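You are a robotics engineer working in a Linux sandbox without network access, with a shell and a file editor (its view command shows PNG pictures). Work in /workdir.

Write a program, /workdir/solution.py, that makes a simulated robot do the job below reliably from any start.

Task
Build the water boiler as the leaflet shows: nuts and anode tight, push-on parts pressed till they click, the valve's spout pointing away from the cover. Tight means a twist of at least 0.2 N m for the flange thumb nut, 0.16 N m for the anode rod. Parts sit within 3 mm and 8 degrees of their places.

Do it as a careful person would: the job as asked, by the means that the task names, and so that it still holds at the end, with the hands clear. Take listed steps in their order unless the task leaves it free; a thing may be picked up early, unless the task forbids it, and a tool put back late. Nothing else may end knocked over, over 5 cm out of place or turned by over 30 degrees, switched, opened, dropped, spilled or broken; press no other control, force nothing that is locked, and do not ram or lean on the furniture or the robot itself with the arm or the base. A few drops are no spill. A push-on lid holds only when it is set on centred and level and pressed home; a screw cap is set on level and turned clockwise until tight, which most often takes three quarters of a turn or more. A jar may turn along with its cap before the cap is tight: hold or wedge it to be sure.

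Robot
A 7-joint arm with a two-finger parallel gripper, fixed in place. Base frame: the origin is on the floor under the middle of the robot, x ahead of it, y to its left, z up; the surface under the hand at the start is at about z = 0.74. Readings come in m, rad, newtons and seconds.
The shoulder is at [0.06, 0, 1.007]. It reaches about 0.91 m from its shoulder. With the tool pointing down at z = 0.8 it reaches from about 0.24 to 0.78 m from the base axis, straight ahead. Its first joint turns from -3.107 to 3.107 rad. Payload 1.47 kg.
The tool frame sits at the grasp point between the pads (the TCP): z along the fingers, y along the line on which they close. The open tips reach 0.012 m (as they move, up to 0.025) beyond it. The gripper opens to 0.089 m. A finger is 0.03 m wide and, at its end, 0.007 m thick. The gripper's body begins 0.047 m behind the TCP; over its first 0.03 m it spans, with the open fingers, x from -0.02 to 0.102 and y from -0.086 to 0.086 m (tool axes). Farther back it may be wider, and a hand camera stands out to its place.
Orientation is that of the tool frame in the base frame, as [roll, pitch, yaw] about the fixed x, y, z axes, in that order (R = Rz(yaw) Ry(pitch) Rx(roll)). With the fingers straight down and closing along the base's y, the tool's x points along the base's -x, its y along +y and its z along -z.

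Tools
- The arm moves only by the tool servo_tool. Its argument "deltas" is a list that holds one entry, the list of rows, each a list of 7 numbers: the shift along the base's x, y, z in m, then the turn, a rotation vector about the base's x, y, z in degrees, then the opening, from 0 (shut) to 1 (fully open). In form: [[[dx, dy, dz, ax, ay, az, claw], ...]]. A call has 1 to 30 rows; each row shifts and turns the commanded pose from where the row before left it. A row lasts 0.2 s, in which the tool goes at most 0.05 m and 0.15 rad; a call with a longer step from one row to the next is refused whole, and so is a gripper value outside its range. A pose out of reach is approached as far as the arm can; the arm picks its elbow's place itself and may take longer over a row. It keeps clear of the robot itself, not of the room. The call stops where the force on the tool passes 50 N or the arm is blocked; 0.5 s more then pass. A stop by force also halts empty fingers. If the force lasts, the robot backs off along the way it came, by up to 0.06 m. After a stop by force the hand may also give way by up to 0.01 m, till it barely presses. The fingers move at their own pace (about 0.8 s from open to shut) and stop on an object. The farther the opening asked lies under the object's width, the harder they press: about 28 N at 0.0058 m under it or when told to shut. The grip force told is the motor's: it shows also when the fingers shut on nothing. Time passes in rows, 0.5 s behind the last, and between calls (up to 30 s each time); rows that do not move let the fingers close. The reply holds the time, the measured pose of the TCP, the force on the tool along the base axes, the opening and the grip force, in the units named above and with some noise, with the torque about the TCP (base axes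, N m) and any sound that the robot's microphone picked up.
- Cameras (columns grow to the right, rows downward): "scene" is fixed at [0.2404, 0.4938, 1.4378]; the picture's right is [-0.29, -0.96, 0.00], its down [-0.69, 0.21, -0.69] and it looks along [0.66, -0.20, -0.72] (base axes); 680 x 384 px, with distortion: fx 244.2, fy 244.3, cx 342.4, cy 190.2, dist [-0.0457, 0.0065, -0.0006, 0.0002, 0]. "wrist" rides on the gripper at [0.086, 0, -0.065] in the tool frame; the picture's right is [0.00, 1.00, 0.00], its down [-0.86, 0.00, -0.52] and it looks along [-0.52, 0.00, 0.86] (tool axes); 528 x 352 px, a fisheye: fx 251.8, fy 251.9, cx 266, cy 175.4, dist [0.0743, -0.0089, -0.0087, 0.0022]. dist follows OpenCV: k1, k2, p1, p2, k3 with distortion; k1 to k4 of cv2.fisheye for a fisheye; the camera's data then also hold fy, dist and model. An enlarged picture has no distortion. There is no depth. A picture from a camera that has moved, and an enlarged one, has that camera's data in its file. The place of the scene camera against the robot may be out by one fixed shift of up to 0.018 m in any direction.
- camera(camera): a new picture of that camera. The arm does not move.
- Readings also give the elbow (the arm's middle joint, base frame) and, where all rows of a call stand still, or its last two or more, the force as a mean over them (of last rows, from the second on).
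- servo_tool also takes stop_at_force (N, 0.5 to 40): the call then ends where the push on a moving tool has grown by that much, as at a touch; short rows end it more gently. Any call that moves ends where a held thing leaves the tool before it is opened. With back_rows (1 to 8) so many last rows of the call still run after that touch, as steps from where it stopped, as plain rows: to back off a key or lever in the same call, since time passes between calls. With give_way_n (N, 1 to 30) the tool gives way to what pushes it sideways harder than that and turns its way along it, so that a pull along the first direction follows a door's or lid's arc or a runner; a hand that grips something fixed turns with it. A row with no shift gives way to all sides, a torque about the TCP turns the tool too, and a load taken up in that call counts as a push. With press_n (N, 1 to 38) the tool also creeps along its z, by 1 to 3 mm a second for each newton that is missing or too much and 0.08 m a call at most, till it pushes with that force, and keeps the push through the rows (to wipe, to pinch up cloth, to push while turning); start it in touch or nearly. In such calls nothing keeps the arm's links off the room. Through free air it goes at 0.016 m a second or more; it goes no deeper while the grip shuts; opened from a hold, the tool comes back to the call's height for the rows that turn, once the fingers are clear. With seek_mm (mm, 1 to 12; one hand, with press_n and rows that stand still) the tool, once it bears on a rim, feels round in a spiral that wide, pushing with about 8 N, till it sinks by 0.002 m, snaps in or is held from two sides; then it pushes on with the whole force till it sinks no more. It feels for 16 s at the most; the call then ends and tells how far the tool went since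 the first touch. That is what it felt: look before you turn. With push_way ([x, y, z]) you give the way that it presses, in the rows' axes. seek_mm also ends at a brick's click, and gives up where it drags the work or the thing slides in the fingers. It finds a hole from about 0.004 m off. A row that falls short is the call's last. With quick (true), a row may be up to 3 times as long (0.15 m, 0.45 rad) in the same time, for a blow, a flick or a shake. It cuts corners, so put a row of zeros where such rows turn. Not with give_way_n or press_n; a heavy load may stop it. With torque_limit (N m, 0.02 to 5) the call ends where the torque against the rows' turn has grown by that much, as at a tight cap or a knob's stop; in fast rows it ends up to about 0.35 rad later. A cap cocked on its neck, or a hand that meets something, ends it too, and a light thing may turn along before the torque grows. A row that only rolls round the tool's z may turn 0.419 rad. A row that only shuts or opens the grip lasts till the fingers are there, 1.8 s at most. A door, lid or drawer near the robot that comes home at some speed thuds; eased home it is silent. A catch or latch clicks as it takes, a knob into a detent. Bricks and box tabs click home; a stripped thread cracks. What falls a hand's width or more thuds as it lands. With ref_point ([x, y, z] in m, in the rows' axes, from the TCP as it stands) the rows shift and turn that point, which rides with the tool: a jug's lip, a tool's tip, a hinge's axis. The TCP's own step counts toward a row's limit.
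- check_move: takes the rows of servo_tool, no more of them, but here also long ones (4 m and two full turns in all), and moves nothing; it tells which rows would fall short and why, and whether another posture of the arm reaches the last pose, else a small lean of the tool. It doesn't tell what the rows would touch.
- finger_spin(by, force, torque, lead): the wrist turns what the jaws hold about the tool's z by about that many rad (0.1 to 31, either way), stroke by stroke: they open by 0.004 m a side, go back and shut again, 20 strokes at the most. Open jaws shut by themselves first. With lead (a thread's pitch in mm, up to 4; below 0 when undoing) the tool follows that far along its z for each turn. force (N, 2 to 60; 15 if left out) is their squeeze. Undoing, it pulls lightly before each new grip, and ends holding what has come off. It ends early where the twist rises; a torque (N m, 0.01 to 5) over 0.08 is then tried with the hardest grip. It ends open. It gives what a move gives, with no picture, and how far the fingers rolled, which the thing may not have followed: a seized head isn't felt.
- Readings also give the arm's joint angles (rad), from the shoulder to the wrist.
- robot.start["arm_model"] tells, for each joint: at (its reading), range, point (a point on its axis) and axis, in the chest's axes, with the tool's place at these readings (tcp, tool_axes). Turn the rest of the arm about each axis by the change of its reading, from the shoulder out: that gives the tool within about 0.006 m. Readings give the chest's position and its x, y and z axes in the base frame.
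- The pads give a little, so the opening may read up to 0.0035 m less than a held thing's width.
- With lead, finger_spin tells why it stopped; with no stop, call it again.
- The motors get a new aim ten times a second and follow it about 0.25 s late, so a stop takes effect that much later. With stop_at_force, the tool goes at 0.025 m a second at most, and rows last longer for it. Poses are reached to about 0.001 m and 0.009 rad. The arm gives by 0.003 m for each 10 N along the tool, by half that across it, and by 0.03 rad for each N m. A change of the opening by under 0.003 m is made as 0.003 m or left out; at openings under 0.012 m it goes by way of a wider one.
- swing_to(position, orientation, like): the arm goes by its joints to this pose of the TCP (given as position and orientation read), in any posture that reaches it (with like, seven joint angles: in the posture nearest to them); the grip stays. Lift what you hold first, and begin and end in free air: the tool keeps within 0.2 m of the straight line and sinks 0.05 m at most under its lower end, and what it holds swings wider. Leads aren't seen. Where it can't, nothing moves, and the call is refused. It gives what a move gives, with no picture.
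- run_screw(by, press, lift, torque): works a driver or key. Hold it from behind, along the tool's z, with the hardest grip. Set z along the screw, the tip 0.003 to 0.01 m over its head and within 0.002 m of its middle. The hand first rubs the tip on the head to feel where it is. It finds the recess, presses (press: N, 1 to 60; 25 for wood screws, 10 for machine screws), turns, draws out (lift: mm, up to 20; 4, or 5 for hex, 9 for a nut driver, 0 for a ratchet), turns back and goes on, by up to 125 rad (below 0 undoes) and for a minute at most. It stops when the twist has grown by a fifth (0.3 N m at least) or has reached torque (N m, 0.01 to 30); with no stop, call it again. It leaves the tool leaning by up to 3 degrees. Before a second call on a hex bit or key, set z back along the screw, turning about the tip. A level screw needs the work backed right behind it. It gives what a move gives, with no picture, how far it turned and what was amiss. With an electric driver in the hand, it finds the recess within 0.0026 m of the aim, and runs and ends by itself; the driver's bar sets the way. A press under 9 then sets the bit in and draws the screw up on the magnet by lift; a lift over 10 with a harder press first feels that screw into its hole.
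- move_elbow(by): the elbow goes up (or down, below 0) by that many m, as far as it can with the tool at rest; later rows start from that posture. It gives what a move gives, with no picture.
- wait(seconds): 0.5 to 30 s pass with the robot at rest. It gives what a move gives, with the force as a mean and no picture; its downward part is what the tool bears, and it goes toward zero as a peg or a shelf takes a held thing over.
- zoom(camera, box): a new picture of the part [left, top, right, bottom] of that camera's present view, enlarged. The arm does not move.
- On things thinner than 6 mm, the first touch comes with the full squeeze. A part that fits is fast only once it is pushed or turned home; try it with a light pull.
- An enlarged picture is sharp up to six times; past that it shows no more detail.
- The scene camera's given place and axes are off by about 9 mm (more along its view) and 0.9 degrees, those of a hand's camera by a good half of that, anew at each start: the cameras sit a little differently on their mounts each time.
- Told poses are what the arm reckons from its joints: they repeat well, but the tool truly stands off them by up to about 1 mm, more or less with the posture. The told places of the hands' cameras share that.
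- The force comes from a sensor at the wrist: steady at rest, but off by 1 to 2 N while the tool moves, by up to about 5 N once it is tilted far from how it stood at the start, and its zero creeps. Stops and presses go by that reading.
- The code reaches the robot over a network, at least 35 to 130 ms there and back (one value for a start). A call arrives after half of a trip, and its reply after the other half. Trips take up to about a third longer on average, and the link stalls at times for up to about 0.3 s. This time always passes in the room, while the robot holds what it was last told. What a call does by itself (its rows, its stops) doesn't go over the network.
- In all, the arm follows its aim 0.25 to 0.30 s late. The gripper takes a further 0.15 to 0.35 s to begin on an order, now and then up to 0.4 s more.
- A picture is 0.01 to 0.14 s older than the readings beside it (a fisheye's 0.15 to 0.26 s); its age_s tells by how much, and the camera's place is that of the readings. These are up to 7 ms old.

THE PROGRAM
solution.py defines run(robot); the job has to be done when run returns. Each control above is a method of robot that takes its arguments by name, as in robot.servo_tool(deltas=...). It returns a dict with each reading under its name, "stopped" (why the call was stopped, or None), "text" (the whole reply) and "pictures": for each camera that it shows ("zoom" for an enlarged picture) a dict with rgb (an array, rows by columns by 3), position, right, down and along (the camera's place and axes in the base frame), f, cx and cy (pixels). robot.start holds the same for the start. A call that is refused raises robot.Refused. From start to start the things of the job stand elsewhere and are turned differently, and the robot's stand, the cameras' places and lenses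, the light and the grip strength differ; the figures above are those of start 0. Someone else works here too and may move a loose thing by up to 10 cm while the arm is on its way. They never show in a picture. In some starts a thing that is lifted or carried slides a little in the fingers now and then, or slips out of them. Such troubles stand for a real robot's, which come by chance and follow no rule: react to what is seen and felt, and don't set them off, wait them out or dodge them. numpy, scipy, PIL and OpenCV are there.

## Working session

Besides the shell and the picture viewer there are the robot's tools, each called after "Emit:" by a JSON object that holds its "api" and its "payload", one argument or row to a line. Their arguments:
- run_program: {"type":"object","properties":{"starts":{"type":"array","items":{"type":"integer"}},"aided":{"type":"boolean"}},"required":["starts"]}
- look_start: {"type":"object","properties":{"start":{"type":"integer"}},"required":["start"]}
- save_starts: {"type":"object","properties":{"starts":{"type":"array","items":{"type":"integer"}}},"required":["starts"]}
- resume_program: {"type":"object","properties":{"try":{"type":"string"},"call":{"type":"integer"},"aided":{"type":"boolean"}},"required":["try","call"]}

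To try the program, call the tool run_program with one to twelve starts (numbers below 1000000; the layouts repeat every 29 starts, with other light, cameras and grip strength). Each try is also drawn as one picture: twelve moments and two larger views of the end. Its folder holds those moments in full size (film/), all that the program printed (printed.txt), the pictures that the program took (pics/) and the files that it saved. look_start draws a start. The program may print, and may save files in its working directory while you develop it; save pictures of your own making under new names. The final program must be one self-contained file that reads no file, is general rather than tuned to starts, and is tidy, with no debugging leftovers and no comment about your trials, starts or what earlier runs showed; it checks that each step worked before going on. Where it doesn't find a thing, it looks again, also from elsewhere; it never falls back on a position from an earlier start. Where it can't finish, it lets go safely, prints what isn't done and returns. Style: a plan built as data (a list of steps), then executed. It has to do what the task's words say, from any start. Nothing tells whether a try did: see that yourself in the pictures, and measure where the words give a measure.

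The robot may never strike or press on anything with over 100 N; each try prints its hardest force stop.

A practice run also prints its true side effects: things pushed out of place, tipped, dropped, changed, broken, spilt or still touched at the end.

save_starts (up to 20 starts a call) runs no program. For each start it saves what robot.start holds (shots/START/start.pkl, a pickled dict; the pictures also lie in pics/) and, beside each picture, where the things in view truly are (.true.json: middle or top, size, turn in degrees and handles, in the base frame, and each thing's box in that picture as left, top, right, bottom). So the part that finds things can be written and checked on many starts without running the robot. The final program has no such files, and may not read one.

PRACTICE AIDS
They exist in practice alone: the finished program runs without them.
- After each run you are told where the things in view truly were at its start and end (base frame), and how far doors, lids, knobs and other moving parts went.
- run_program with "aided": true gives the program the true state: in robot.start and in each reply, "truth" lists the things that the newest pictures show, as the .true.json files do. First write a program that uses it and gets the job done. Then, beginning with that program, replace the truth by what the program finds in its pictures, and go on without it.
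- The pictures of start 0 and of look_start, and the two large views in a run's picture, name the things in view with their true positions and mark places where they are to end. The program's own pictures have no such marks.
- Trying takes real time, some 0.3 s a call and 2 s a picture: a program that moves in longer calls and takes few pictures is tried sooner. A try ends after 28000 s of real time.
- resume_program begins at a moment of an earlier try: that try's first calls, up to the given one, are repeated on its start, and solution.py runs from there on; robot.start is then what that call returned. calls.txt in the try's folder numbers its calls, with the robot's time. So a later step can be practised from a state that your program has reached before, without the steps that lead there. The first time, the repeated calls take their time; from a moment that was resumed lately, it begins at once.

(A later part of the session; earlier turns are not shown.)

```bash
cd /workdir && cat dev.py ex/hook.py mkres.py mk.sh ex/x6.py; ./lg.sh 035 209 'bush' 'zzzz' | head -80
```

```text
import os
os.environ['OPENBLAS_NUM_THREADS']='1'; os.environ['OMP_NUM_THREADS']='1'
import sys,glob,json,pickle,os,time
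_src=''.join(open(f).read() for f in sorted(glob.glob('/workdir/src/*.py')))
open('/workdir/_all.py','w').write(_src)
sys.path.insert(0,'/workdir')
from _all import *
from mont import mont,pic
np.set_printoptions(precision=4,suppress=True,linewidth=170)
def raw(f):
    d=json.load(open(f.replace('.png','.json'))); d['rgb']=cv2.imread(f)[...,::-1].copy(); return d
def zooms(run): return sorted(glob.glob(f'/workdir/runs/{run}*/pics/*_zoom.png'),key=lambda f:int(os.path.basename(f).split('_')[0]))
TOLD=None
def told_of(run):
    d=json.load(open(glob.glob(f'/workdir/runs/{run}*/pics/000_wrist.json')[0])); return d
NOM=pose_of((.0871,.0001,-.0648),Rotation.from_matrix(np.array([[0,1,0],[-.856,0,-.517],[-.517,0,.856]]).T).as_matrix())
def load(f,mount=NOM,w=.0887): return Picture(raw(f),NOM,mount,w)
def draw(p,items,scale=1,others=()):
    im=cv2.resize(p.rgb[...,::-1].astype('u1'),None,fx=scale,fy=scale,interpolation=cv2.INTER_CUBIC)
    for sh,po in items:
        o=Outline(p,sh,po,1,others,count=3000)
        for u,b in zip(o.pixels,o.border): cv2.circle(im,tuple(int(v) for v in ((u+.5)*scale-.5)*16),8,(0,255,0) if b else (255,0,255),-1,cv2.LINE_AA,4)
    return im
def fit_dims(make,dims,fixed,obs,poses,posefree,mount,fitmount,spreads=(5,4,3,2,1.5,1.2,1,1),sig=1.5,told=NOM):
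    """obs: list of (picture, pose index); posefree: 6 plays in mm/deg (base axes)"""
    names=[k for k in dims if k not in fixed]; dims=dict(dims); d0=dict(dims); poses=list(poses); nd=len(names); n=nd+6*len(poses)+6
    play=np.r_[[sig]*nd,np.tile(np.array(posefree)*np.repeat([MM,DEG],3),len(poses)),np.repeat([10*MM,1*DEG],3)*fitmount]
    for spread in spreads:
        sh=make(**dims); alt=[make(**{**dims,k:dims[k]+1e-4}) for k in names]; H=np.eye(n); g=np.zeros(n); g[:nd]=[(d0[k]-dims[k])/sig for k in names]; ss=[]
        for p,i in obs:
            p.remount(mount); o=Outline(p,sh,poses[i],int(2*spread+2),count=1500)
            if len(o.points)<5: continue
            gap=max(3*p.pixel_size(apply(poses[i],sh.middle)),sh.reach/60); E=sh.edges(poses[i],p.eye,gap); J=np.zeros((len(o.points),n))
            for j,a in enumerate(alt):
                E2=a.edges(poses[i],p.eye,gap)
                if E2.shape==E.shape: J[:,j]=((E2[o.index,:3]-E[o.index,:3])*o.slope).sum(1)/1e-4
            J[:,nd+6*i:nd+6*i+6]=o.motion(pose_of(poses[i][:3,3])); J[:,-6:]=-o.motion(p.camera); J*=play
            off,st=o.nearest(spread); w=o.weight*st/(1+(off/spread)**2)**2; H+=J.T@(J*w[:,None]); g+=J.T@(off*w); ss.append(np.sqrt((w*off**2).sum()/w.sum()))
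        s=np.linalg.solve(H,g)*play
        for j,k in enumerate(names): dims[k]+=s[j]
        for i in range(len(poses)): poses[i]=moved(poses[i],pose_of(poses[i][:3,3]),s[nd+6*i:nd+6*i+6])
        mount=mount@shift(*s[-6:-3])@turn(*s[-3:])
    for p,i in obs: p.remount(mount)
    print({k:round(float(v),2) for k,v in dims.items()},'rms',np.round(ss,2))
    return dims,poses,mount
def survey_data(s):
    D=pickle.load(open(f'/workdir/data/{s}.pkl','rb'))
    for k in('tiles','cal'):
        for d in D[k]: d['rgb']=cv2.imdecode(d['rgb'],1)
    return D

def lying(foot,axis,x=None):
    z=unit(axis); x=unit(np.cross(UP,z)) if x is None else unit(x-z*(z@x)); return pose_of(foot,np.c_[x,np.cross(z,x),z])
NAMES={'boiler tank':'tank','flange gasket':'gasket','heating element':'element','insulating bush':'bush','flange thumb nut':'nut','anode cap':'anode cap','terminal cover':'cover','thermostat knob':'knob','red pipe collar':'red collar','blue pipe collar':'blue collar','pipe end cap':'pipe cap','rod thermostat':'thermostat','anode rod':'anode','safety valve':'valve'}
def colour_samples(P,things,out,n=60):
    rng=np.random.default_rng(0)
    for p in P:
        vis=[(k,po) for k,po in things if p.holds(p.project(apply(po,SHAPES[k].skin))).any()]
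        for k,po in vis:
            u=p.project(apply(po,SHAPES[k].skin)); lo,hi=np.clip(u.min(0)-14,3,524),np.clip(u.max(0)+14,3,524); px=rng.uniform(lo,hi,(400,2)); labs=[]
            for d in((0,0),(1.7,0),(-1.7,0),(0,1.7),(0,-1.7)):
                rays=p.rays(px+d); far=np.full(len(px),9.); lab=np.full(len(px),'table',object)
                for k2,p2 in vis+[('hand',p.tool)]:
                    sh=SHAPES.get(k2) or hand_at(p.width).shape; t,wi=sh.cast(p2,p.eye,rays); m=t<far; far[m]=t[m]; lab[m]=np.array([k2+'/'+x.colour for x in sh.solids],object)[wi[m]]
                labs.append(lab)
            ok=np.all([l==labs[0] for l in labs],0); v=sample(p.tones,px[None])[0]
            for l in set(labs[0][ok]):
                if l.startswith(k+'/') or (l=='table' and k not in('element','stand','leaflet','anode')): out.setdefault(l,[]).append(v[ok&(labs[0]==l)][:n])
def fit_tone(v):
    w=np.ones(len(v))
    for _ in range(15):
        m=np.average(v,0,w); d=v-m; C=(d*w[:,None]).T@d/len(v); m2=(d@np.linalg.inv(C)*d).sum(1); w=(6+3)/(6+m2)
    L=np.linalg.cholesky(C+np.diag([.1,.015,.012])**2)
    return tuple(round(float(x),2) for x in np.r_[m,L[np.tril_indices(3)]])
def tiles(s):
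    M,T=pickle.load(open('/workdir/data/cal.pkl','rb'))[s]; D=survey_data(s); P=[Picture(d,D['told'],M,.0887) for d in D['tiles']]; t=table_tint(P)
    for p in P: p.tint=t
    return D,P,T
def rgbmosaic(P,z=.74,cell=.002):
    X,Y=np.meshgrid(np.arange(1.2,-.3,-cell),np.arange(1.1,-.8,-cell),indexing='ij'); G=np.stack([X,Y,0*X+z],-1); im=np.zeros((*X.shape,3),'u1'); best=np.full(X.shape,1e9)
    for p in P:
        u=p.project(G); d=norm(u-[264,240]); m=p.holds(u)&(d<best); im[m]=sample(p.rgb,u)[m][:,::-1]; best[m]=d[m]
    return im,lambda q:np.int32(np.stack([(1.1-q[...,1])/cell,(1.2-q[...,0])/cell],-1))
ALL=[0,7,10,21,1,4,8,13,18,19,22,23,24,25,27,28]

def recs(run,s):
    d=f'/workdir/runs/{run}_start{s}'; D=pickle.load(open(d+'/rec.pkl','rb'))
    def picture(r): return Picture(raw(pic(d,r['n'])),D['told'],D['mount'],r['width'],D['tint'])
    return D,picture

def studies(run,s):
    d=f'/workdir/keep/{run}_start{s}'; D=pickle.load(open(d+'/rec.pkl','rb')); D['dir']=d
    D['stud']=[r for r in D['stud'] if r.get('pics')]
    for r in D['stud']: r['n']=r['pics'][-1][0]
    return D
def state(D,n,what=None):
    r=min((r for r in D['stud'] if what in(None,r['what'])),key=lambda r:abs(r['n']-n)) if not isinstance(n,dict) else n
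    sc=Scene(D['shoulder']); sc.set_table(D['corners']); sc.things=[Thing(k,SHAPES[k],p,t) for k,p,t in r['things']]; sc.tank=sc.things[0]
    for k,p in r['built']: sc.tank.shape=sc.tank.shape.joined(SHAPES[k],p)
    return r,sc,sc.things[r['index']],[Picture(raw(pic(D['dir'],m)),D['told'],D['mount'],w,D['tint']) for m,w in r['pics']]
def builder(D,sc):
    B=Builder.__new__(Builder); B.arm=Arm.__new__(Arm); B.arm.kinematics=Kinematics(D['model']); B.arm.mount=D['mount']; B.scene=sc; B.held=None; return B

def survey_of(d):
    D=pickle.load(open(d+'/rec.pkl','rb')); ns=[int(l.split()[0]) for l in open(d+'/calls.txt') if 'zoom' in l]
    P=[]
    for f in sorted(glob.glob(d+'/pics/*_zoom.png'),key=lambda f:int(os.path.basename(f).split('_')[0]))[:20]:
        p=Picture(raw(f),D['told'],D['mount'],.0887,D['tint'])
        if P and abs(p.f-P[0].f)>1: break
        P.append(p)
    sc=Scene(D['shoulder'] if 'shoulder' in D else np.array([.06,0,1.007])); sc.set_table(table_outline(TopView(P)))
    sc.tank.pose,sc.tank.trust=D['things'][0][1],.9
    return D,P,sc
def true_of(start):
    out={}
    for f in glob.glob(f'/workdir/shots/{start%29}/pics/*.true.json'):
        T=json.load(open(f)); T=T if isinstance(T,list) else next(v for v in T.values() if isinstance(v,list))
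        for t in T: out.setdefault(t['name'],t)
    return out

# ======== dev hooks
import traceback, sys
REC=[]; TRACE=[]; G={}
def _wrap(cls,name,pre=None,post=None):
    f=getattr(cls,name)
    def g(self,*a,**k):
        if pre: pre(self,*a,**k)
        r=f(self,*a,**k)
        if post: post(self,r,*a,**k)
        return r
    setattr(cls,name,g)
def _n(): return G['R'].n
def _kind(shape): return next((k for k,s in SHAPES.items() if s is shape),'tank' if shape.reach>.15 else 'gasket')
def _lean(a): return round(np.arctan2(a[2,0],-a[2,2])/DEG)
_wrap(Arm,'enlarge',post=lambda s,p,b:setattr(p,'n',_n()))
_fit=fit_shape
def fit_shape(pictures,shape,pose,play,axes=None,others=(),pivot=None):
    out,share=_fit(pictures,shape,pose,play,axes,others,pivot)
    who=[f.name for f in traceback.extract_stack()[-4:-1]]
    if not {'search','offers','refresh','fit_mount','calibrate','find_pose','appraise'}&set(who):
        p=pictures[0]; w=who[-1] if who[-1]!='measure' else who[-2]
        if w=='fit_held' and play[0]!=2: return out,share
        o=Outline(p,shape,out,1,others,count=1500)
        REC.append(dict(n=p.n,who=w,kind=_kind(shape),pose=pose,out=out,share=share,play=play,width=p.width,tool=p.tool,px=np.float32(o.pixels),border=o.border))
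        c=shape.middle if pivot is None else pivot
        print(f'   fit[{p.n}] {w} {_kind(shape)} d',((apply(out,c)-apply(pose,c))/MM).round(1),(turn_between(pose,out)/DEG).round(1),round(share,2))
    return out,share
_fh=fit_held
def fit_held(p,shape,e,others,area):
    out=_fh(p,shape,e,others,area); REC[-1].update(final=out,things=_things(G['B'].scene),built=list(G.get('built',[])))
    if REC[-1]['share']<.7: print('   -> held d',((apply(out,shape.middle)-apply(e,shape.middle))/MM).round(1),(turn_between(e,out)/DEG).round(1))
    return out
def _truth(kind,near):
    l=[t for t in G['R'].truth if TRUE.get(t['name'])==kind]
    if l:
        t=min(l,key=lambda t:norm(np.array(t['centre'])-near)); return f"truth d{((np.array(t['centre'])-near)/MM).round()} tilt {t['tilt']} yaw {t['yaw']} z {[round(z/MM-740) for z in t['foot_top_z']]}"
    return ''
TRUE={'boiler tank':'tank','flange gasket':'gasket','heating element':'element','insulating bush':'bush','flange thumb nut':'nut','anode cap':'anode cap','terminal cover':'cover','thermostat knob':'knob','red pipe collar':'red collar','blue pipe collar':'blue collar','pipe end cap':'pipe cap','rod thermostat':'thermostat','anode rod':'anode','safety valve':'valve','pilot lens':'lamp'}
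def _take(s,t,g):
    a=t.pose@inverse(g.grip); b=g.target@inverse(g.grip)
    print(f' take[{_n()}] {t.kind} at',t.middle.round(3),'tilt',round(tilt(t.pose)/DEG),'lean',_lean(a),_lean(b),'roll',round(a[2,1],2),'cost',round(g.cost,1),'w',round(g.width/MM,1),round(g.opening/MM,1),'grip',(g.grip[:3,3]/MM).round(1),_truth(t.kind,t.middle))
_wrap(Handler,'take',_take,lambda s,r,t,g:print('   held w',s.arm.width,s.arm.reply['finger_force'],'f',s.arm.force,'q',s.arm.joints.round(2)))
_wrap(Handler,'release',lambda s:print(f'   release[{_n()}] foot',((inverse(s.scene.tank.pose)@s.arm.pose@s.grip)[:3,3]/MM).round(1),'tilt',round(tilt(s.arm.pose@s.grip)/DEG,1),'f',s.arm.force,_truth(s.held.kind,apply(s.arm.pose@s.grip,s.held.shape.middle))))
def _note(s,reply):
    B=G.get('B'); TRACE.append((_n(),reply['time'],s.pose,s.joints,s.force,s.width,reply['finger_force']))
    if B and B.held and (reply['stopped'] or 'heard' in reply['text']): print('      foot',((inverse(B.scene.tank.pose)@s.pose@B.grip)[:3,3]/MM).round(1))
_wrap(Arm,'note',post=lambda s,r,reply:_note(s,reply))
def _dump():
    B=G['B']; pickle.dump(dict(stud=STUD,corners=G.get('corners'),shoulder=B.scene.shoulder,model={k:G['R'].start[k] for k in('arm_model','chest position')},rec=REC,trace=TRACE,mount=B.arm.mount,told=B.arm.told_mount,tint=B.arm.tint,things=[(t.kind,t.pose,t.trust) for t in B.scene.things]),open('rec.pkl','wb'))

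_wrap(Builder,'looks_home',post=lambda s,r,step,t:print(f'   LOOKS HOME {step.part} {r}'))
_wrap(Builder,'height_on_place',post=lambda s,r,step,t:np.isfinite(r) and print('   ON PLACE',round(r,1),t.trust))
_wrap(Builder,'spout_error',post=lambda s,r,step,t:print(f'   SPOUT[{_n()}] {r/DEG:.1f}'))
STUD=[]; PICS=[]
def _things(sc): return [(t.kind,t.pose,t.trust) for t in sc.things]
def _fresh_truth(kind):
    if 'truth' not in G['R'].start: return []
    G['R'].camera(camera='wrist'); return [t for t in G['R'].truth if TRUE.get(t['name'])==kind]
_wrap(Scene,'set_table',lambda s,c:G.update(corners=c))
_wrap(Pilot,'view_closely',post=lambda s,p,*a:p and PICS.append((p.n,p.width)))
def _study0(s,t,*seeds): PICS.clear(); STUD.append(dict(what='study',kind=t.kind,index=s.scene.things.index(t),seeds=[t.pose,*seeds],things=_things(s.scene),built=list(G.get('built',[]))))
def _study1(s,r,t,*seeds):
    tr=_fresh_truth(t.kind); STUD[-1].update(pics=list(PICS),pose=t.pose,trust=t.trust,truth=tr)
    print(f'  STUDY[{_n()}] {t.kind} views {len(PICS)} trust {t.trust:.2f} at',t.middle.round(3),'tilt',round(tilt(t.pose)/DEG),_truth(t.kind,t.middle))
_wrap(Pilot,'study',_study0,_study1)
def _suspect(s,r,P,t):
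    STUD.append(dict(what='suspect',kind=t.kind,index=s.things.index(t),things=_things(s),pics=[(p.n,p.width) for p in P],built=list(G.get('built',[])))); print(f'  suspect[{_n()}] {t.kind}',t.middle.round(3) if t.trust else None)
_wrap(Scene,'suspect',post=_suspect)
_wrap(Shape,'joined',lambda s,o,p:G.setdefault('built',[]).append((_kind(o),p)))
def _recover(s):
    e=sys.exc_info()[1]
    if e and not isinstance(e,Trouble): print('CRASH',traceback.format_exc())
_wrap(Handler,'recover',_recover)
_wrap(Arm,'nudge',post=lambda s,r,w:print('      nudge',(w/MM).round(1),'->',s.push.round(1),'z',round(s.pose[2,3]/MM,1)))
def _step(s,step): print(f'=== {step.part} [{_n()}] t',s.arm.reply['time'],'cpu',round(time.process_time()-G['t0'])); _dump()
_wrap(Builder,'build',_step)
_wrap(Builder,'survey',post=lambda s,r,*a:print('survey',' '.join(f'{t.kind}:{t.trust:.2f}' for t in s.scene.things)))
_wrap(Builder,'__init__',post=lambda s,r,robot:G.update(B=s))
_wrap(Trouble,'__init__',lambda s,m:print(f'TROUBLE[{_n()}]',m,[f.name for f in traceback.extract_stack()[-7:-2]]))
_run=run
def run(robot):
    cv2.setNumThreads(1); G['R']=Spy(robot); G['t0']=time.process_time()
    try: _run(G['R'])
    except Exception: print('CRASH',traceback.format_exc()); _print(traceback.format_exc()[-300:])
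    _dump()
_wrap(Arm,'raise_elbow',lambda s,c=False:c and abs(s.joints[2])>.15 and print('   CRAMPED',_n(),s.joints.round(2),s.pose[:3,3]),lambda s,r,c=False:c and abs(s.joints[2])>.15 and print('        ->',s.joints.round(2),s.pose[:3,3]))
# python3 mkres.py RUN START CALL FIRST_STEP LAST_STEP CLICKS -> ex/res.py (state for resume_program)
import sys,pickle,base64
run,s,n,a,b,c=sys.argv[1:7]; n=int(n)
D=pickle.load(open(f'keep/{run}_start{s}/rec.pkl','rb'))
r=min([x for x in D['rec'] if 'things' in x]+D['stud'],key=lambda x:abs((x['n'] if 'n' in x else x['pics'][-1][0] if x.get('pics') else -999)-n))
S=dict(things=r['things'],built=r['built'],**{k:D[k] for k in('corners','mount','told','tint','model')})
open('ex/res.py','w').write(f'''
import base64
_S=pickle.loads(base64.b64decode({base64.b64encode(pickle.dumps(_S:=S))!r}))
_lens=pickle.loads(base64.b64decode({base64.b64encode(pickle.dumps({k:v for k,v in __import__('json').load(open(f'keep/{run}_start{s}/pics/000_wrist.json')).items()}))!r}))
_done=[st for st in PLAN[:{a}] if st.fastening=='click']; PLAN[:]=PLAN[{a}:{b}]
def _survey(B,turned):
    A,sc=B.arm,B.scene; A.mount,A.told_mount,A.tint=_S['mount'],_S['told'],_S['tint']; sc.set_table(_S['corners'])
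    sc.things=[Thing(k,SHAPES[k],p,t) for k,p,t in _S['things']]; sc.tank=sc.things[0]
    for k,p in _S['built']: sc.tank.shape=sc.tank.shape.joined(SHAPES[k],p)
    B.pushed_on=list(_done); A.clicks={c}; G['R'].n={n}
Builder.survey=_survey
_init=Arm.__init__
def _arm(s,robot):
    st=dict(robot.start); st.update(_S['model'])
    if 'wrist' not in st.get('pictures',{{}}): st['pictures']=robot.camera(camera='wrist')['pictures']
    robot.start=st; _init(s,robot)
Arm.__init__=_arm
''')
#!/bin/bash
cd /workdir; cat src/*.py ex/devrun.py "$@" > solution.py && python3 -m py_compile solution.py

def run(robot):
    def rows(r,op,**k):
        a=robot.servo_tool(deltas=[[[*x,0,0,0,op/.0887] for x in r]],**k); _print(a['position'],a['gripper_width'],a['finger_force'],(a['stopped'] or '')[:45]); return a
    a=rows([[0,0,0]],.0428); a=rows([[0,0,0]],.0428)
    rows([[0,0,.005]]*2,.0428,stop_at_force=10)
    rows([[-0.01892532809471494,-0.023277284130735147,0.002]]*2,.0428); rows([[0,0,.02]]*3,.0428)
survey tank:0.87 leaflet:0.86 cover:0.85 element:0.92 rack:0.78 stand:0.48 thermostat:0.82 blue collar:0.89 red collar:0.89 anode cap:0.80 anode:0.87 valve:0.81 gasket:0.93 knob:0.91 pipe cap:0.84 lamp:0.89 bush:0.91 bush:0.89 bus
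=== gasket [101] t 123.7 cpu 19
 take[109] gasket at [ 0.586 -0.032 0.745] tilt 0 lean 0 0 roll 0.0 cost 3.3 w 57.8 73.8 grip [ 4. 0. 28.9] 
 fit[113] take gasket d [-0.8 0.3 0.5] [0. 0. 0.] 0.95
 held w 0.0443 2.9 f [-0.4 0.6 -0.6] q [-0.05 0.45 -0. 2.04 0. 0.65 0.46]
 fit[123] fit_held gasket d [-0.9 -0.5 0.1] [-0. 0. -0.3] 0.93
 fit[124] look_at_tank tank d [-0.3 0.1 0.1] [ 0. -0.1 0. ] 0.86
 fit[124] look_at_tank tank d [-0.3 0.1 0.1] [ 0. -0.1 0. ] 0.85
 fit[123] sight gasket d [-0.1 -0.1 0.1] [ 0. -0. 0.] 0.71
 [126] sv {'stop_at_force': 5} f [-0.3, 0.1, 0.8] w 0.0443 3.1 | stopped in row 3 touch
 foot [-70.3 0. 100.3]
 release[126] foot [-70.3 0. 100.3] tilt 0.1 f [-0.3 0.1 0.8] 
 fit[130] look_at_tank tank d [-0.2 0. 0.1] [ 0. -0.1 0. ] 0.86
 fit[130] look_at_tank tank d [-0.3 -0. 0.1] [-0. -0. 0.] 0.85
 fit[131] looks_home gasket d [ 0.1 -0.1 -1.3] [ 0.4 -0. 0. ] 0.91
 LOOKS HOME gasket True
The gasket is in place.
=== element [131] t 184.0 cpu 22
 take[136] element at [ 0.654 -0.133 0.793] tilt 0 lean 0 0 roll 0.0 cost 0.6 w 33.8 49.8 grip [ 0. -0. 102.5] 
 fit[140] take element d [-0.6 0.5 -0. ] [0. 0. 0.1] 0.9
 held w 0.034 28.1 f [ 0. 0. -4.9] q [-0.15 0.57 -0.09 1.57 0.06 1. 0.23]
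 fit[150] fit_held element d [-0. 0.1 0.6] [ 0.3 0.2 -0.3] 0.84
 fit[151] look_at_tank tank d [-0. -0.2 0.1] [ 0.1 -0. -0. ] 0.85
 fit[151] look_at_tank tank d [-0. -0.2 0.1] [ 0.1 -0. -0. ] 0.85
 fit[150] sight gasket d [-0.2 -0.4 0.3] [ 0. 0. -0.] 0.65
 [153] sv {'stop_at_force': 5} f [-0.4, 0.3, -4.8] w 0.034 27.5 | stopped in row 16 touch
 foot [-69.5 0.2 43.2]
 release[153] foot [-69.5 0.2 43.2] tilt 0.3 f [-0.4 0.3 -4.8] 
 fit[157] look_at_tank tank d [-0.2 -0.1 0.1] [ 0.1 -0. -0. ] 0.89
 fit[157] look_at_tank tank d [-0.2 -0.1 0.1] [ 0.1 -0. -0. ] 0.89
 fit[158] looks_home element d [ 1. -0.4 -0.2] [ 0.2 0. -0. ] 0.79
 LOOKS HOME element True
The element is in place.
=== bush [158] t 227.4 cpu 25
 take[163] bush at [0.398 0.169 0.746] tilt 0 lean -5 -5 roll 0.0 cost 1.9 w 17.7 33.7 grip [ 0.5 0. 28.9] 
 fit[170] take bush d [-0.2 0.3 0.7] [ 0. 0. -0.] 0.86
 held w 0.0181 22.2 f [0. 0.6 0.1] q [-0.28 0.07 0.72 2.66 -0.02 0.35 2.73]
 fit[180] fit_held bush d [-0.7 -1.3 -0.5] [ 0.1 -0.7 0.3] 0.95
 fit[181] look_at_tank tank d [ 0.2 -0.3 0.7] [ 0. 0.1 -0.1] 0.79
 fit[181] look_at_tank tank d [ 0.2 -0.3 0.7] [ 0. 0.1 -0.1] 0.79
 fit[180] sight gasket d [-0.4 0.1 0. ] [-0. -0. 0.] 0.75
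 [183] sv {'stop_at_force': 5} f [-0.1, 0.7, 1.0] w 0.0181 22.2 | stopped in row 8 touch
 foot [-111.5 -42. 116.4]
 release[183] foot [-111.5 -42. 116.4] tilt 0.2 f [-0.1 0.7 1. ] 
 fit[187] look_at_tank tank d [ 0. -0.3 0.2] [ 0. 0.1 -0.1] 0.76
 fit[187] look_at_tank tank d [ 0. -0.4 0.2] [ 0. 0.1 -0. ] 0.77
 fit[188] looks_home bush d [ 0.6 -0.2 -0.3] [-0.6 -0.3 0. ] 0.97
 LOOKS HOME bush True
The bush is in place.
=== bush [188] t 279.1 cpu 30
 take[194] bush at [0.295 0.752 0.746] tilt 0 lean 20 20 roll 0.0 cost 5.5 w 17.7 33.7 grip [-13.2 0. 29.5] 
 fit[198] take bush d [-0.1 0.6 1.7] [ 0. 0. -0.] 0.78
TROUBLE[203] the fingers did not close on the bush as they should ['attempt', 'put_on', 'fetch', 'g', 'take']
bush: the fingers did not close on the bush as they should.
 STUDY[208] bush views 0 trust 0.00 at [0.347 0.825 0.746] tilt 0 
 suspect[208] bush None
 suspect[212] bush None
 suspect[217] bush None
 suspect[220] bush None
 suspect[225] bush None
 suspect[228] bush None
 STUDY[249] bush views 5 trust 0.00 at [-0.096 0.65 0.749] tilt 92 
 suspect[249] bush None
 suspect[254] bush None
 suspect[258] bush None
 suspect[318] bush [0.573 0.256 0.852]
 STUDY[338] bush views 5 trust 0.00 at [0.573 0.256 0.852] tilt 0 
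 suspect[338] bush None
 take[344] nut at [ 0.822 -0.01 0.747] tilt 0 lean 15 15 roll 0.0 cost 2.0 w 26.6 42.6 grip [-6.4 0. 30.5] 
 fit[348] take nut d [-0.2 -0.3 0.4] [ 0. 0. -0.] 0.85
 held w 0.0269 27.3 f [ 0.3 0.7 -0.6] q [-0.02 1.1 0. 0.96 0. 0.82 -0.02]
 fit[358] fit_held nut d [-0.3 0.2 0.5] [ 0.2 0.5 -0.1] 0.77
 [360] sv {'stop_at_force': 4} f [-0.2, 0.7, 0.5] w 0.0269 27.1 | stopped in row 3 touch
 foot [319.5 -93.7 0.5]
 release[360] foot [319.5 -93.7 0.5] tilt 0.3 f [-0.2 0.7 0.5] 
 suspect[367] bush None
 take[373] anode cap at [0.256 0.307 0.753] tilt 0 lean 0 0 roll 0.0 cost 0.8 w 38.0 54.0 grip [-0. 0. 33.7] 
 fit[377] take anode cap d [0.6 0.1 0. ] [0. 0. 0.] 0.8
 held w 0.0376 27.9 f [ 0. 0.5 -0.6] q [ 0.84 0.03 0.16 2.63 -0. 0.48 -1.97]
 fit[387] fit_held anode cap d [-0.2 -0.5 0.1] [-0.1 -0.2 -0.1] 0.95
```

```bash
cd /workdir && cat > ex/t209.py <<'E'
exec(open('dev.py').read())
D=studies('035',209)
r,sc,t,P=state(D,208)
print(r['what'],r['n'],t.kind,t.middle, sc.shoulder)
B=builder(D,sc); B.arm.opening=FULL_OPENING
t.pose=standing_at(.347,.825); t.trust=.9
print(B.polar(t.middle), 'inland',sc.inland[tuple(cell_of(t.middle))])
for rad in (.83,.85,.873,.89,.91,.93,.95,.97):
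    t.pose=standing_at(*B.on_table(rad,B.polar(t.middle)[1])[:2])
    t0=time.time()
    g=B.planner(PLAN[3],t).best()
    rel=sc.relief(t)
    g2=GraspPlanner(B.arm,rel,t,[t.pose],(-60,60)).best()
    g3=None
    if g2:
        for targets in B.resting_places(t):
            g3=GraspPlanner(B.arm,rel,t,targets).best()
            if g3: break
    f=lambda g: g and (round(g.cost,1), round(np.arctan2(*(t.pose@inverse(g.grip))[2,[0,2]]*[1,-1])/DEG))
    print(rad,f(g),f(g2),f(g3),round(time.time()-t0,1))
E
python3 ex/t209.py; ./lg.sh 035 209 'take.194' 'zzzz' | sed -n 1,3p; python3 trc.py 035 209 194 209
```

```text
suspect 208 bush [0.3469 0.8251 0.746 ] [ 0.0602 -0.0001  1.007 ]
(np.float64(0.8735240408826765), np.float64(1.2362663370707636)) inland 0.2507071
0.83 None (np.float64(7.9), 50) (np.float64(7.6), 50) 8.6
0.85 None (np.float64(7.9), 50) (np.float64(7.6), 50) 8.1
0.873 None (np.float64(9.1), 60) (np.float64(8.6), 60) 7.5
0.89 None None None 4.6
0.91 None None None 4.7
0.93 None None None 4.5
0.95 None None None 4.4
0.97 None None None 4.5
 take[194] bush at [0.295 0.752 0.746] tilt 0 lean 20 20 roll 0.0 cost 5.5 w 17.7 33.7 grip [-13.2 0. 29.5] 
 fit[198] take bush d [-0.1 0.6 1.7] [ 0. 0. -0.] 0.78
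TROUBLE[203] the fingers did not close on the bush as they should ['attempt', 'put_on', 'fetch', 'g', 'take']
195 292 [0.292 0.749 0.86 ] [-0.06  0.34 -0.94] [ 1.15  1.12  0.2   0.73 -0.    0.99 -0.53] [-0.1  0.2  0.2] 0.0332 0.0
196 294 [0.295 0.755 0.833] [-0.06  0.34 -0.94] [ 1.16  1.22  0.19  0.62 -0.    1.   -0.54] [-0.4  0.2  0. ] 0.0332 0.0
197 296 [0.295 0.754 0.832] [-0.06  0.34 -0.94] [ 1.16  1.21  0.19  0.65 -0.    0.99 -0.54] [-0.3  0.5  0.1] 0.0332 0.0
199 297 [0.295 0.754 0.817] [-0.06  0.34 -0.94] [ 1.16  1.23  0.19  0.65 -0.    0.96 -0.54] [-0.3  0.  -0.5] 0.0332 0.2
200 300 [0.295 0.755 0.772] [-0.06  0.34 -0.94] [ 1.16  1.31  0.2   0.65 -0.01  0.89 -0.55] [-0.1  0.6  0.2] 0.0332 0.1
201 301 [0.294 0.755 0.772] [-0.06  0.34 -0.94] [ 1.16  1.31  0.2   0.64 -0.01  0.9  -0.55] [-0.1  0.5 -0.3] 0.0088 0.1
202 302 [0.294 0.755 0.772] [-0.06  0.34 -0.94] [ 1.16  1.31  0.2   0.64 -0.01  0.9  -0.55] [ 0.   0.5 -0.2] 0.0088 0.0
203 304 [0.294 0.755 0.772] [-0.06  0.34 -0.94] [ 1.16  1.31  0.2   0.64 -0.01  0.9  -0.55] [-0.2  0.5 -0.4] 0.034 0.0
204 306 [0.294 0.755 0.812] [-0.06  0.34 -0.94] [ 1.16  1.24  0.2   0.65 -0.01  0.96 -0.54] [ 0.   0.5 -0.3] 0.034 0.1
205 308 [0.293 0.75  0.842] [-0.06  0.33 -0.94] [ 1.15  1.16  0.2   0.72 -0.01  0.97 -0.53] [-0.2  0.3  0. ] 0.0884 0.0
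206 310 [0.267 0.669 1.   ] [ 0.12  0.37 -0.92] [ 1.22  0.49  0.06  1.42 -0.04  0.82  0.03] [-0.1  0.6 -0.2] 0.0884 0.1
207 310 [0.267 0.669 0.999] [ 0.12  0.37 -0.92] [ 1.23  0.5   0.06  1.42 -0.04  0.82  0.03] [-0.1  0.8 -0.5] 0.0884 0.1
209 312 [0.267 0.669 1.002] [ 0.12  0.37 -0.92] [ 1.23  0.49  0.06  1.42 -0.04  0.83  0.03] [-0.2  0.7 -0.3] 0.0884 0.0
```

```bash
cd /workdir && python3 - <<'E'
from ed import *
sub('src/75_pilot.py',
('''    def view_closely(self, thing, yaw, slope):
        """A picture of a thing from about this side and this far from straight above (both in degrees), or None."""
        arm, relief, sights = self.arm, self.scene.relief(), self.scene.relief(thing)
        arm.opening = FULL_OPENING
''','''    def view_closely(self, thing, yaw, slope, lean=0):
        """A picture of a thing from about this side and this far from straight above, or None.

        lean tips the whole view toward the robot, which brings it into reach. All angles are in degrees.
        """
        arm, relief, sights, outward = self.arm, self.scene.relief(), self.scene.relief(thing), self.polar(thing.middle)[1]
        arm.opening, tipped = FULL_OPENING, turn_about(thing.middle, lean * DEG * level(outward - np.pi / 2))
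'''),
('''            side = self.polar(thing.middle)[1] + (yaw + turned) * DEG
''','''            side = outward + (yaw + turned) * DEG
'''),
('''            tool = shift(*eye) @ hand_down(side, 0 if slope else TILE_LEAN) @ shift(*-arm.mount[:3, 3])
''','''            tool = tipped @ shift(*eye) @ hand_down(side, 0 if slope else TILE_LEAN) @ shift(*-arm.mount[:3, 3])
'''),
('''not sights.hides(thing.middle + 0.5 * thing.shape.reach * UP, eye)):''','''not sights.hides(thing.middle + 0.5 * thing.shape.reach * UP, apply(tipped, eye))):'''),
('''        scene = self.scene
        pictures = [picture for picture in (self.view_closely(thing, *view) for view in STUDY_VIEWS) if picture]
''','''        scene, pictures = self.scene, []
        for lean in (0, 25, 45):
            if len(pictures) < 2:
                pictures += filter(None, [self.view_closely(thing, *view, lean) for view in STUDY_VIEWS])
'''))
E
cat > ex/t209b.py <<'E'
exec(open('dev.py').read())
D=studies('035',209)
r,sc,t,P=state(D,208)
B=builder(D,sc); B.arm.opening=FULL_OPENING
t.pose=standing_at(.347,.825); t.trust=.9
B.travel=lambda tool:G.append(tool); B.arm.rows=lambda *a:0; B.arm.look=lambda *a:1
for rad in (.75,.8,.83,.85,.873,.89,.91):
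    t.pose=standing_at(*B.on_table(rad,B.polar(t.middle)[1])[:2])
    for lean in (0,25,45):
        G=[]; ok=[B.view_closely(t,*v,lean) for v in STUDY_VIEWS]
        print(rad,lean,ok,[(round(angle_between(apply(g,B.arm.mount[:3,3])-t.middle,UP)/DEG),round(g[2,3],2)) for g in G])
E
python3 ex/t209b.py; grep -h "STUDY" keep/0{27,28,32,35}_*/log.txt | grep -o "views [0-9]" | sort | uniq -c
```

```text
0.75 0 [None, None, 1, None, 1] [(0, np.float64(0.87)), (42, np.float64(0.89))]
0.75 25 [1, 1, 1, 1, 1] [(47, np.float64(0.87)), (29, np.float64(0.91)), (25, np.float64(0.83)), (29, np.float64(0.85)), (62, np.float64(0.82))]
0.75 45 [1, 1, 1, 1, 1] [(67, np.float64(0.85)), (31, np.float64(0.9)), (45, np.float64(0.84)), (31, np.float64(0.84)), (63, np.float64(0.84))]
0.8 0 [1, None, 1, None, 1] [(42, np.float64(0.89)), (0, np.float64(0.87)), (42, np.float64(0.89))]
0.8 25 [1, 1, 1, 1, 1] [(44, np.float64(0.83)), (29, np.float64(0.91)), (25, np.float64(0.89)), (29, np.float64(0.8)), (62, np.float64(0.85))]
0.8 45 [None, 1, 1, 1, 1] [(31, np.float64(0.9)), (45, np.float64(0.84)), (31, np.float64(0.84)), (63, np.float64(0.88))]
0.83 0 [None, None, 1, None, None] [(0, np.float64(0.87))]
0.83 25 [1, 1, 1, 1, 1] [(44, np.float64(0.83)), (40, np.float64(0.89)), (25, np.float64(0.89)), (29, np.float64(0.8)), (62, np.float64(0.85))]
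0.83 45 [1, 1, 1, 1, 1] [(56, np.float64(0.84)), (31, np.float64(0.9)), (45, np.float64(0.84)), (31, np.float64(0.84)), (69, np.float64(0.82))]
0.85 0 [None, None, 1, None, None] [(0, np.float64(0.87))]
0.85 25 [1, 1, 1, 1, 1] [(44, np.float64(0.87)), (18, np.float64(0.87)), (25, np.float64(0.89)), (18, np.float64(0.87)), (62, np.float64(0.85))]
0.85 45 [1, 1, 1, 1, 1] [(63, np.float64(0.88)), (31, np.float64(0.9)), (45, np.float64(0.91)), (31, np.float64(0.84)), (69, np.float64(0.82))]
0.873 0 [None, None, None, None, None] []
0.873 25 [1, 1, 1, 1, 1] [(44, np.float64(0.92)), (18, np.float64(0.87)), (25, np.float64(0.89)), (18, np.float64(0.82)), (62, np.float64(0.85))]
0.873 45 [1, 1, 1, 1, 1] [(63, np.float64(0.88)), (31, np.float64(0.9)), (45, np.float64(0.91)), (31, np.float64(0.84)), (69, np.float64(0.82))]
0.89 0 [None, None, None, None, None] []
0.89 25 [1, None, 1, None, 1] [(44, np.float64(0.92)), (25, np.float64(0.89)), (62, np.float64(0.85))]
0.89 45 [1, 1, 1, 1, 1] [(63, np.float64(0.88)), (31, np.float64(0.9)), (45, np.float64(0.81)), (31, np.float64(0.84)), (69, np.float64(0.82))]
0.91 0 [None, None, None, None, None] []
0.91 25 [1, None, 1, None, 1] [(47, np.float64(0.92)), (25, np.float64(0.89)), (62, np.float64(0.85))]
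0.91 45 [1, 1, 1, 1, 1] [(63, np.float64(0.88)), (31, np.float64(0.9)), (45, np.float64(0.81)), (31, np.float64(0.84)), (69, np.float64(0.82))]
     13 views 0
      1 views 1
      2 views 2
     31 views 3
      7 views 4
    483 views 5
```

```bash
cd /workdir && grep "STUDY.*views [012]" keep/0{27,28,32,35}_*/log.txt | cut -c1-150; sed -i 's/for lean in (0, 25, 45):/for lean in (0, 25):/' src/75_pilot.py && python3 mkres.py 035 209 205 3 6 0 && ./mk.sh ex/hook.py ex/res.py && grep -n "^20[0-9]" runs/035_start209/calls.txt | cut -c1-120
```

```text
keep/028_start153/log.txt:  STUDY[743] thermostat views 2 trust 0.90 at [ 0.831 -0.39   0.76 ] tilt 90 
keep/032_start185/log.txt:  STUDY[715] nut views 0 trust 0.00 at [ 0.9   -0.439  0.748] tilt 180 
keep/032_start185/log.txt:  STUDY[715] nut views 0 trust 0.00 at [ 0.898 -0.47   0.747] tilt 0 
keep/032_start185/log.txt:  STUDY[718] nut views 0 trust 0.00 at [ 0.885 -0.542  0.747] tilt 0 
keep/032_start185/log.txt:  STUDY[724] nut views 0 trust 0.00 at [ 0.865 -0.145  0.747] tilt 0 
keep/032_start185/log.txt:  STUDY[742] nut views 0 trust 0.00 at [ 0.943 -0.062  0.746] tilt 0 
keep/032_start185/log.txt:  STUDY[749] nut views 0 trust 0.00 at [ 0.882 -0.57   0.746] tilt 0 
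keep/032_start199/log.txt:  STUDY[395] bush views 1 trust 0.79 at [0.3   0.777 0.745] tilt 7 
keep/035_start209/log.txt:  STUDY[208] bush views 0 trust 0.00 at [0.347 0.825 0.746] tilt 0 
keep/035_start209/log.txt:  STUDY[428] bush views 0 trust 0.00 at [0.347 0.825 0.746] tilt 0 
keep/035_start209/log.txt:  STUDY[566] bush views 0 trust 0.00 at [0.347 0.824 0.746] tilt 0 
keep/035_start209/log.txt:  STUDY[651] bush views 0 trust 0.00 at [0.347 0.825 0.746] tilt 0 
keep/035_start209/log.txt:  STUDY[817] bush views 0 trust 0.00 at [0.347 0.825 0.746] tilt 0 
keep/035_start209/log.txt:  STUDY[860] bush views 0 trust 0.00 at [0.347 0.825 0.746] tilt 0 
keep/035_start209/log.txt:  STUDY[1066] bush views 0 trust 0.00 at [0.347 0.825 0.746] tilt 0 
keep/035_start211/log.txt:  STUDY[823] thermostat views 2 trust 0.85 at [ 0.83  -0.389  0.759] tilt 90 
200:200 300.0 s servo_tool
201:201 301.4 s servo_tool
202:202 302.3 s servo_tool
203:203 303.5 s servo_tool
204:204 306.0 s servo_tool
205:205 307.5 s servo_tool
206:206 309.5 s servo_tool
207:207 310.4 s servo_tool
208:208 310.5 s zoom
209:209 312.0 s servo_tool
```

Emit:
{"api": "resume_program", "payload": {
  "try": "035_start209",
  "call": 205
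}}

```text
start 209: the program ran to its end; ended at 528 s after 139 calls; force stops 0; side effects: none; picture: runs/037_start209/film.png
truly, at the start (base frame, m): boiler tank middle [0.457, 0.309, 0.812], turned -52.0 degrees; flange gasket middle [0.585, -0.032, 0.746], turned -85.0 degrees; heating element middle [0.654, -0.133, 0.794], turned -58.0 degrees; insulating bush middle [0.397, 0.169, 0.746], turned 170.0 degrees; insulating bush middle [0.322, 0.498, 0.746], turned 9.0 degrees; insulating bush middle [0.161, 0.45, 0.746], turned 169.0 degrees; insulating bush middle [0.295, 0.752, 0.746], turned -36.0 degrees; red pipe collar middle [0.153, 0.556, 0.745], turned -114.0 degrees; blue pipe collar middle [0.045, 0.621, 0.745], turned 85.0 degrees; flange thumb nut middle [0.517, 0.055, 0.747], turned -39.0 degrees; flange thumb nut middle [0.773, 0.105, 0.747], turned 127.0 degrees; flange thumb nut middle [0.411, 0.088, 0.747], turned 52.0 degrees; flange thumb nut middle [0.822, -0.011, 0.747], turned -146.0 degrees; rod thermostat middle [0.604, 0.389, 0.759], turned -100.0 degrees; terminal cover middle [0.39, 0.654, 0.779], turned 48.0 degrees; thermostat knob middle [0.21, 0.601, 0.749], turned 25.0 degrees
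truly, at the end (base frame, m): boiler tank middle [0.457, 0.309, 0.812], turned -52.0 degrees; heating element middle [0.415, 0.364, 0.831], turned 38.0 degrees; insulating bush middle [0.356, 0.371, 0.862], turned 12.0 degrees; insulating bush middle [0.473, 0.357, 0.862], turned -42.0 degrees; insulating bush middle [0.421, 0.423, 0.862], turned 148.0 degrees; insulating bush middle [0.407, 0.305, 0.862], turned 177.0 degrees; red pipe collar middle [0.153, 0.556, 0.745], turned -114.0 degrees; blue pipe collar middle [0.045, 0.621, 0.745], turned 85.0 degrees; flange thumb nut middle [0.517, 0.055, 0.747], turned -39.0 degrees; flange thumb nut middle [0.773, 0.105, 0.747], turned 127.0 degrees; flange thumb nut middle [0.411, 0.088, 0.747], turned 52.0 degrees; flange thumb nut middle [0.822, -0.011, 0.747], turned -146.0 degrees; rod thermostat middle [0.604, 0.389, 0.759], turned -100.0 degrees; terminal cover middle [0.39, 0.654, 0.779], turned 48.0 degrees; thermostat knob middle [0.21, 0.601, 0.749], turned 25.0 degrees; anode rod middle [0.753, 0.221, 0.751], turned -49.0 degrees
```

```bash
cd /workdir && grep -E "take\[|STUDY|TROUBLE|suspect|release|held w|LOOKS|leant" runs/037_start209/log.txt | cut -c1-170
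```

```text
 take[210] bush at [0.322 0.498 0.746] tilt 0 lean 0 0 roll 0.0 cost 1.1 w 17.7 33.7 grip [ 0.   0.  27.9] 
   held w 0.0181 19.6 f [0.1 0.8 0.3] q [ 1.04  0.56  0.05  1.85 -0.04  0.73 -0.62]
   release[226] foot [-28.4  41.5 116.5] tilt 0.1 f [0.2 1.  1. ] 
   LOOKS HOME bush True
 take[236] bush at [0.161 0.45  0.746] tilt 0 lean 0 0 roll 0.0 cost 1.1 w 17.7 33.7 grip [-0.   0.  27.9] 
   held w 0.0176 22.2 f [-0.2  0.6  0. ] q [ 1.16  0.3   0.19  2.27 -0.1   0.58  0.2 ]
   release[252] foot [-112.5   41.8  116.7] tilt 0.3 f [-0.2  0.9  1.1] 
   LOOKS HOME bush True
  STUDY[282] bush views 5 trust 0.92 at [0.347 0.825 0.746] tilt 0 
 take[282] bush at [0.347 0.825 0.746] tilt 0 lean 50 50 roll -0.0 cost 8.1 w 17.7 25.7 grip [-18.8  -0.   27.6] 
   held w 0.0181 21.8 f [-0.5  0.2 -0.9] q [ 1.34  1.41 -0.25  0.73 -0.14  0.17  0.48]
   release[297] foot [-302.9  -13.2    0.8] tilt 0.2 f [0.3 1.1 0.8] 
  STUDY[322] bush views 5 trust 0.91 at [0.261 0.54  0.746] tilt 0 
 take[322] bush at [0.261 0.54  0.746] tilt 0 lean 0 0 roll -0.0 cost 1.0 w 17.7 33.7 grip [-0.  -0.  26.9] 
   held w 0.0181 18.5 f [0.  0.6 0. ] q [ 0.91  0.63  0.35  1.78 -0.29  0.78  0.01]
   release[337] foot [-28.1 -41.7 116.5] tilt 0.2 f [0.  0.8 0.6] 
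   LOOKS HOME bush True
```

```bash
cd /workdir && ./lg.sh 035 210 '=== gasket' 'zzzz' | head -50 | cut -c1-170; cat runs/036_start210/printed.txt | head -30
```

```text
=== gasket [106] t 122.7 cpu 20
 take[111] gasket at [ 0.582 -0.291 0.745] tilt 0 lean 0 0 roll 0.0 cost 3.2 w 57.8 73.8 grip [ 0. -0. 28.9] 
 fit[115] take gasket d [0.1 0.5 0.6] [0. 0. 0.] 0.96
 held w 0.0445 2.7 f [ 0.1 -0.2 -0.5] q [-0.09 0.73 -0.5 1.66 0.43 0.86 -0.42]
 [122] sv {} f [0.8, -0.4, 0.0] w 0.0429 0.0 | stopped in row 9: the held thing left the tool
 foot [206.3 116.3 106.8]
TROUBLE[122] the gasket is not in the fingers ['put_on', 'insert', 'travel', 'glide', 'check_hold']
gasket: the gasket is not in the fingers.
 STUDY[148] gasket views 5 trust 0.95 at [ 0.575 -0.154 0.761] tilt 34 
 take[148] gasket at [ 0.575 -0.154 0.761] tilt 34 lean -30 0 roll -0.28 cost 5.1 w 57.8 73.8 grip [-0. 0. 28.9] 
 fit[152] take gasket d [0.1 0. 0.4] [-0.6 -0.3 0.3] 0.84
 [157] sv {'stop_at_force': 10} f [0.1, -0.2, -0.4] w 0.0429 0.1 | stopped in row 3: the held thing left the tool
 foot [194.6 92.8 25.8]
TROUBLE[157] the gasket is not in the fingers ['put_on', 'fetch', 'g', 'take', 'check_hold']
gasket: the gasket is not in the fingers.
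 STUDY[184] gasket views 5 trust 0.91 at [ 0.573 -0.144 0.757] tilt 24 
 take[184] gasket at [ 0.573 -0.144 0.757] tilt 24 lean 0 -9 roll -0.38 cost 5.7 w 57.8 65.8 grip [-7.1 0. 26.8] 
 fit[188] take gasket d [-0.3 0.3 -0.2] [-0. 0. -1.8] 0.83
 held w 0.0581 27.8 f [-0.3 -0.3 -0.7] q [-0.77 0.55 0.39 1.93 0.28 0.76 -0.3 ]
 [194] sv {} f [-0.2, -0.2, -0.8] w 0.0426 0.1 | stopped in row 3: the held thing left the tool
 foot [185.9 91.6 82.4]
TROUBLE[194] the gasket is not in the fingers ['restage', 'set_down', 'travel', 'glide', 'check_hold']
gasket: the gasket is not in the fingers.
 STUDY[224] gasket views 5 trust 0.91 at [ 0.576 -0.138 0.757] tilt 24 
 take[224] gasket at [ 0.576 -0.138 0.757] tilt 24 lean 0 -9 roll -0.38 cost 7.7 w 57.8 73.8 grip [-7.1 0. 26.8] 
 fit[228] take gasket d [-0.7 0.3 -0.5] [-0.4 0.3 0.1] 0.86
 held w 0.0581 28.0 f [ 0.2 -0.2 -0.7] q [-0.61 0.52 0.23 1.93 0.4 0.76 -0.36]
 [234] sv {} f [-0.1, -0.5, -0.4] w 0.0429 0.0 | stopped in row 3: the held thing left the tool
 foot [180.4 94.5 88.8]
TROUBLE[234] the gasket is not in the fingers ['restage', 'set_down', 'travel', 'glide', 'check_hold']
gasket: the gasket is not in the fingers.
 STUDY[261] gasket views 5 trust 0.94 at [ 0.58 -0.145 0.757] tilt 24 
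 take[261] gasket at [ 0.58 -0.145 0.757] tilt 24 lean 5 -11 roll -0.31 cost 6.7 w 57.8 65.8 grip [-6.9 0. 27.8] 
 fit[265] take gasket d [-0.4 0.6 -0.8] [-0.1 0.2 0.4] 0.85
 held w 0.0578 27.8 f [-0.2 0.1 -0.5] q [-0.61 0.5 0.25 1.96 0.33 0.69 -0.42]
 [271] sv {} f [0.3, 0.2, -0.7] w 0.0429 0.1 | stopped in row 3: the held thing left the tool
 foot [186. 99.1 89.9]
TROUBLE[271] the gasket is not in the fingers ['restage', 'set_down', 'travel', 'glide', 'check_hold']
gasket: the gasket is not in the fingers.
Not done: gasket, element, bush, bush, bush, bush, nut, nut, nut, nut, anode, thermostat, anode cap, cover, lamp, knob, blue collar, red collar, pipe cap, valve
0.776 0.0581 28.3 
0.7761 0.0581 28.1 
0.776 0.0581 9.3 
0.7852 0.0581 9.6 
0.7921 0.0578 6.8 
0.7984 0.0551 0.0 stopped in row 3: the held thing left the too
0.8061 0.0551 0.0 
0.8062 0.0433 0.2 
0.8061 0.0433 0.0 
0.866 0.0433 0.1 
```

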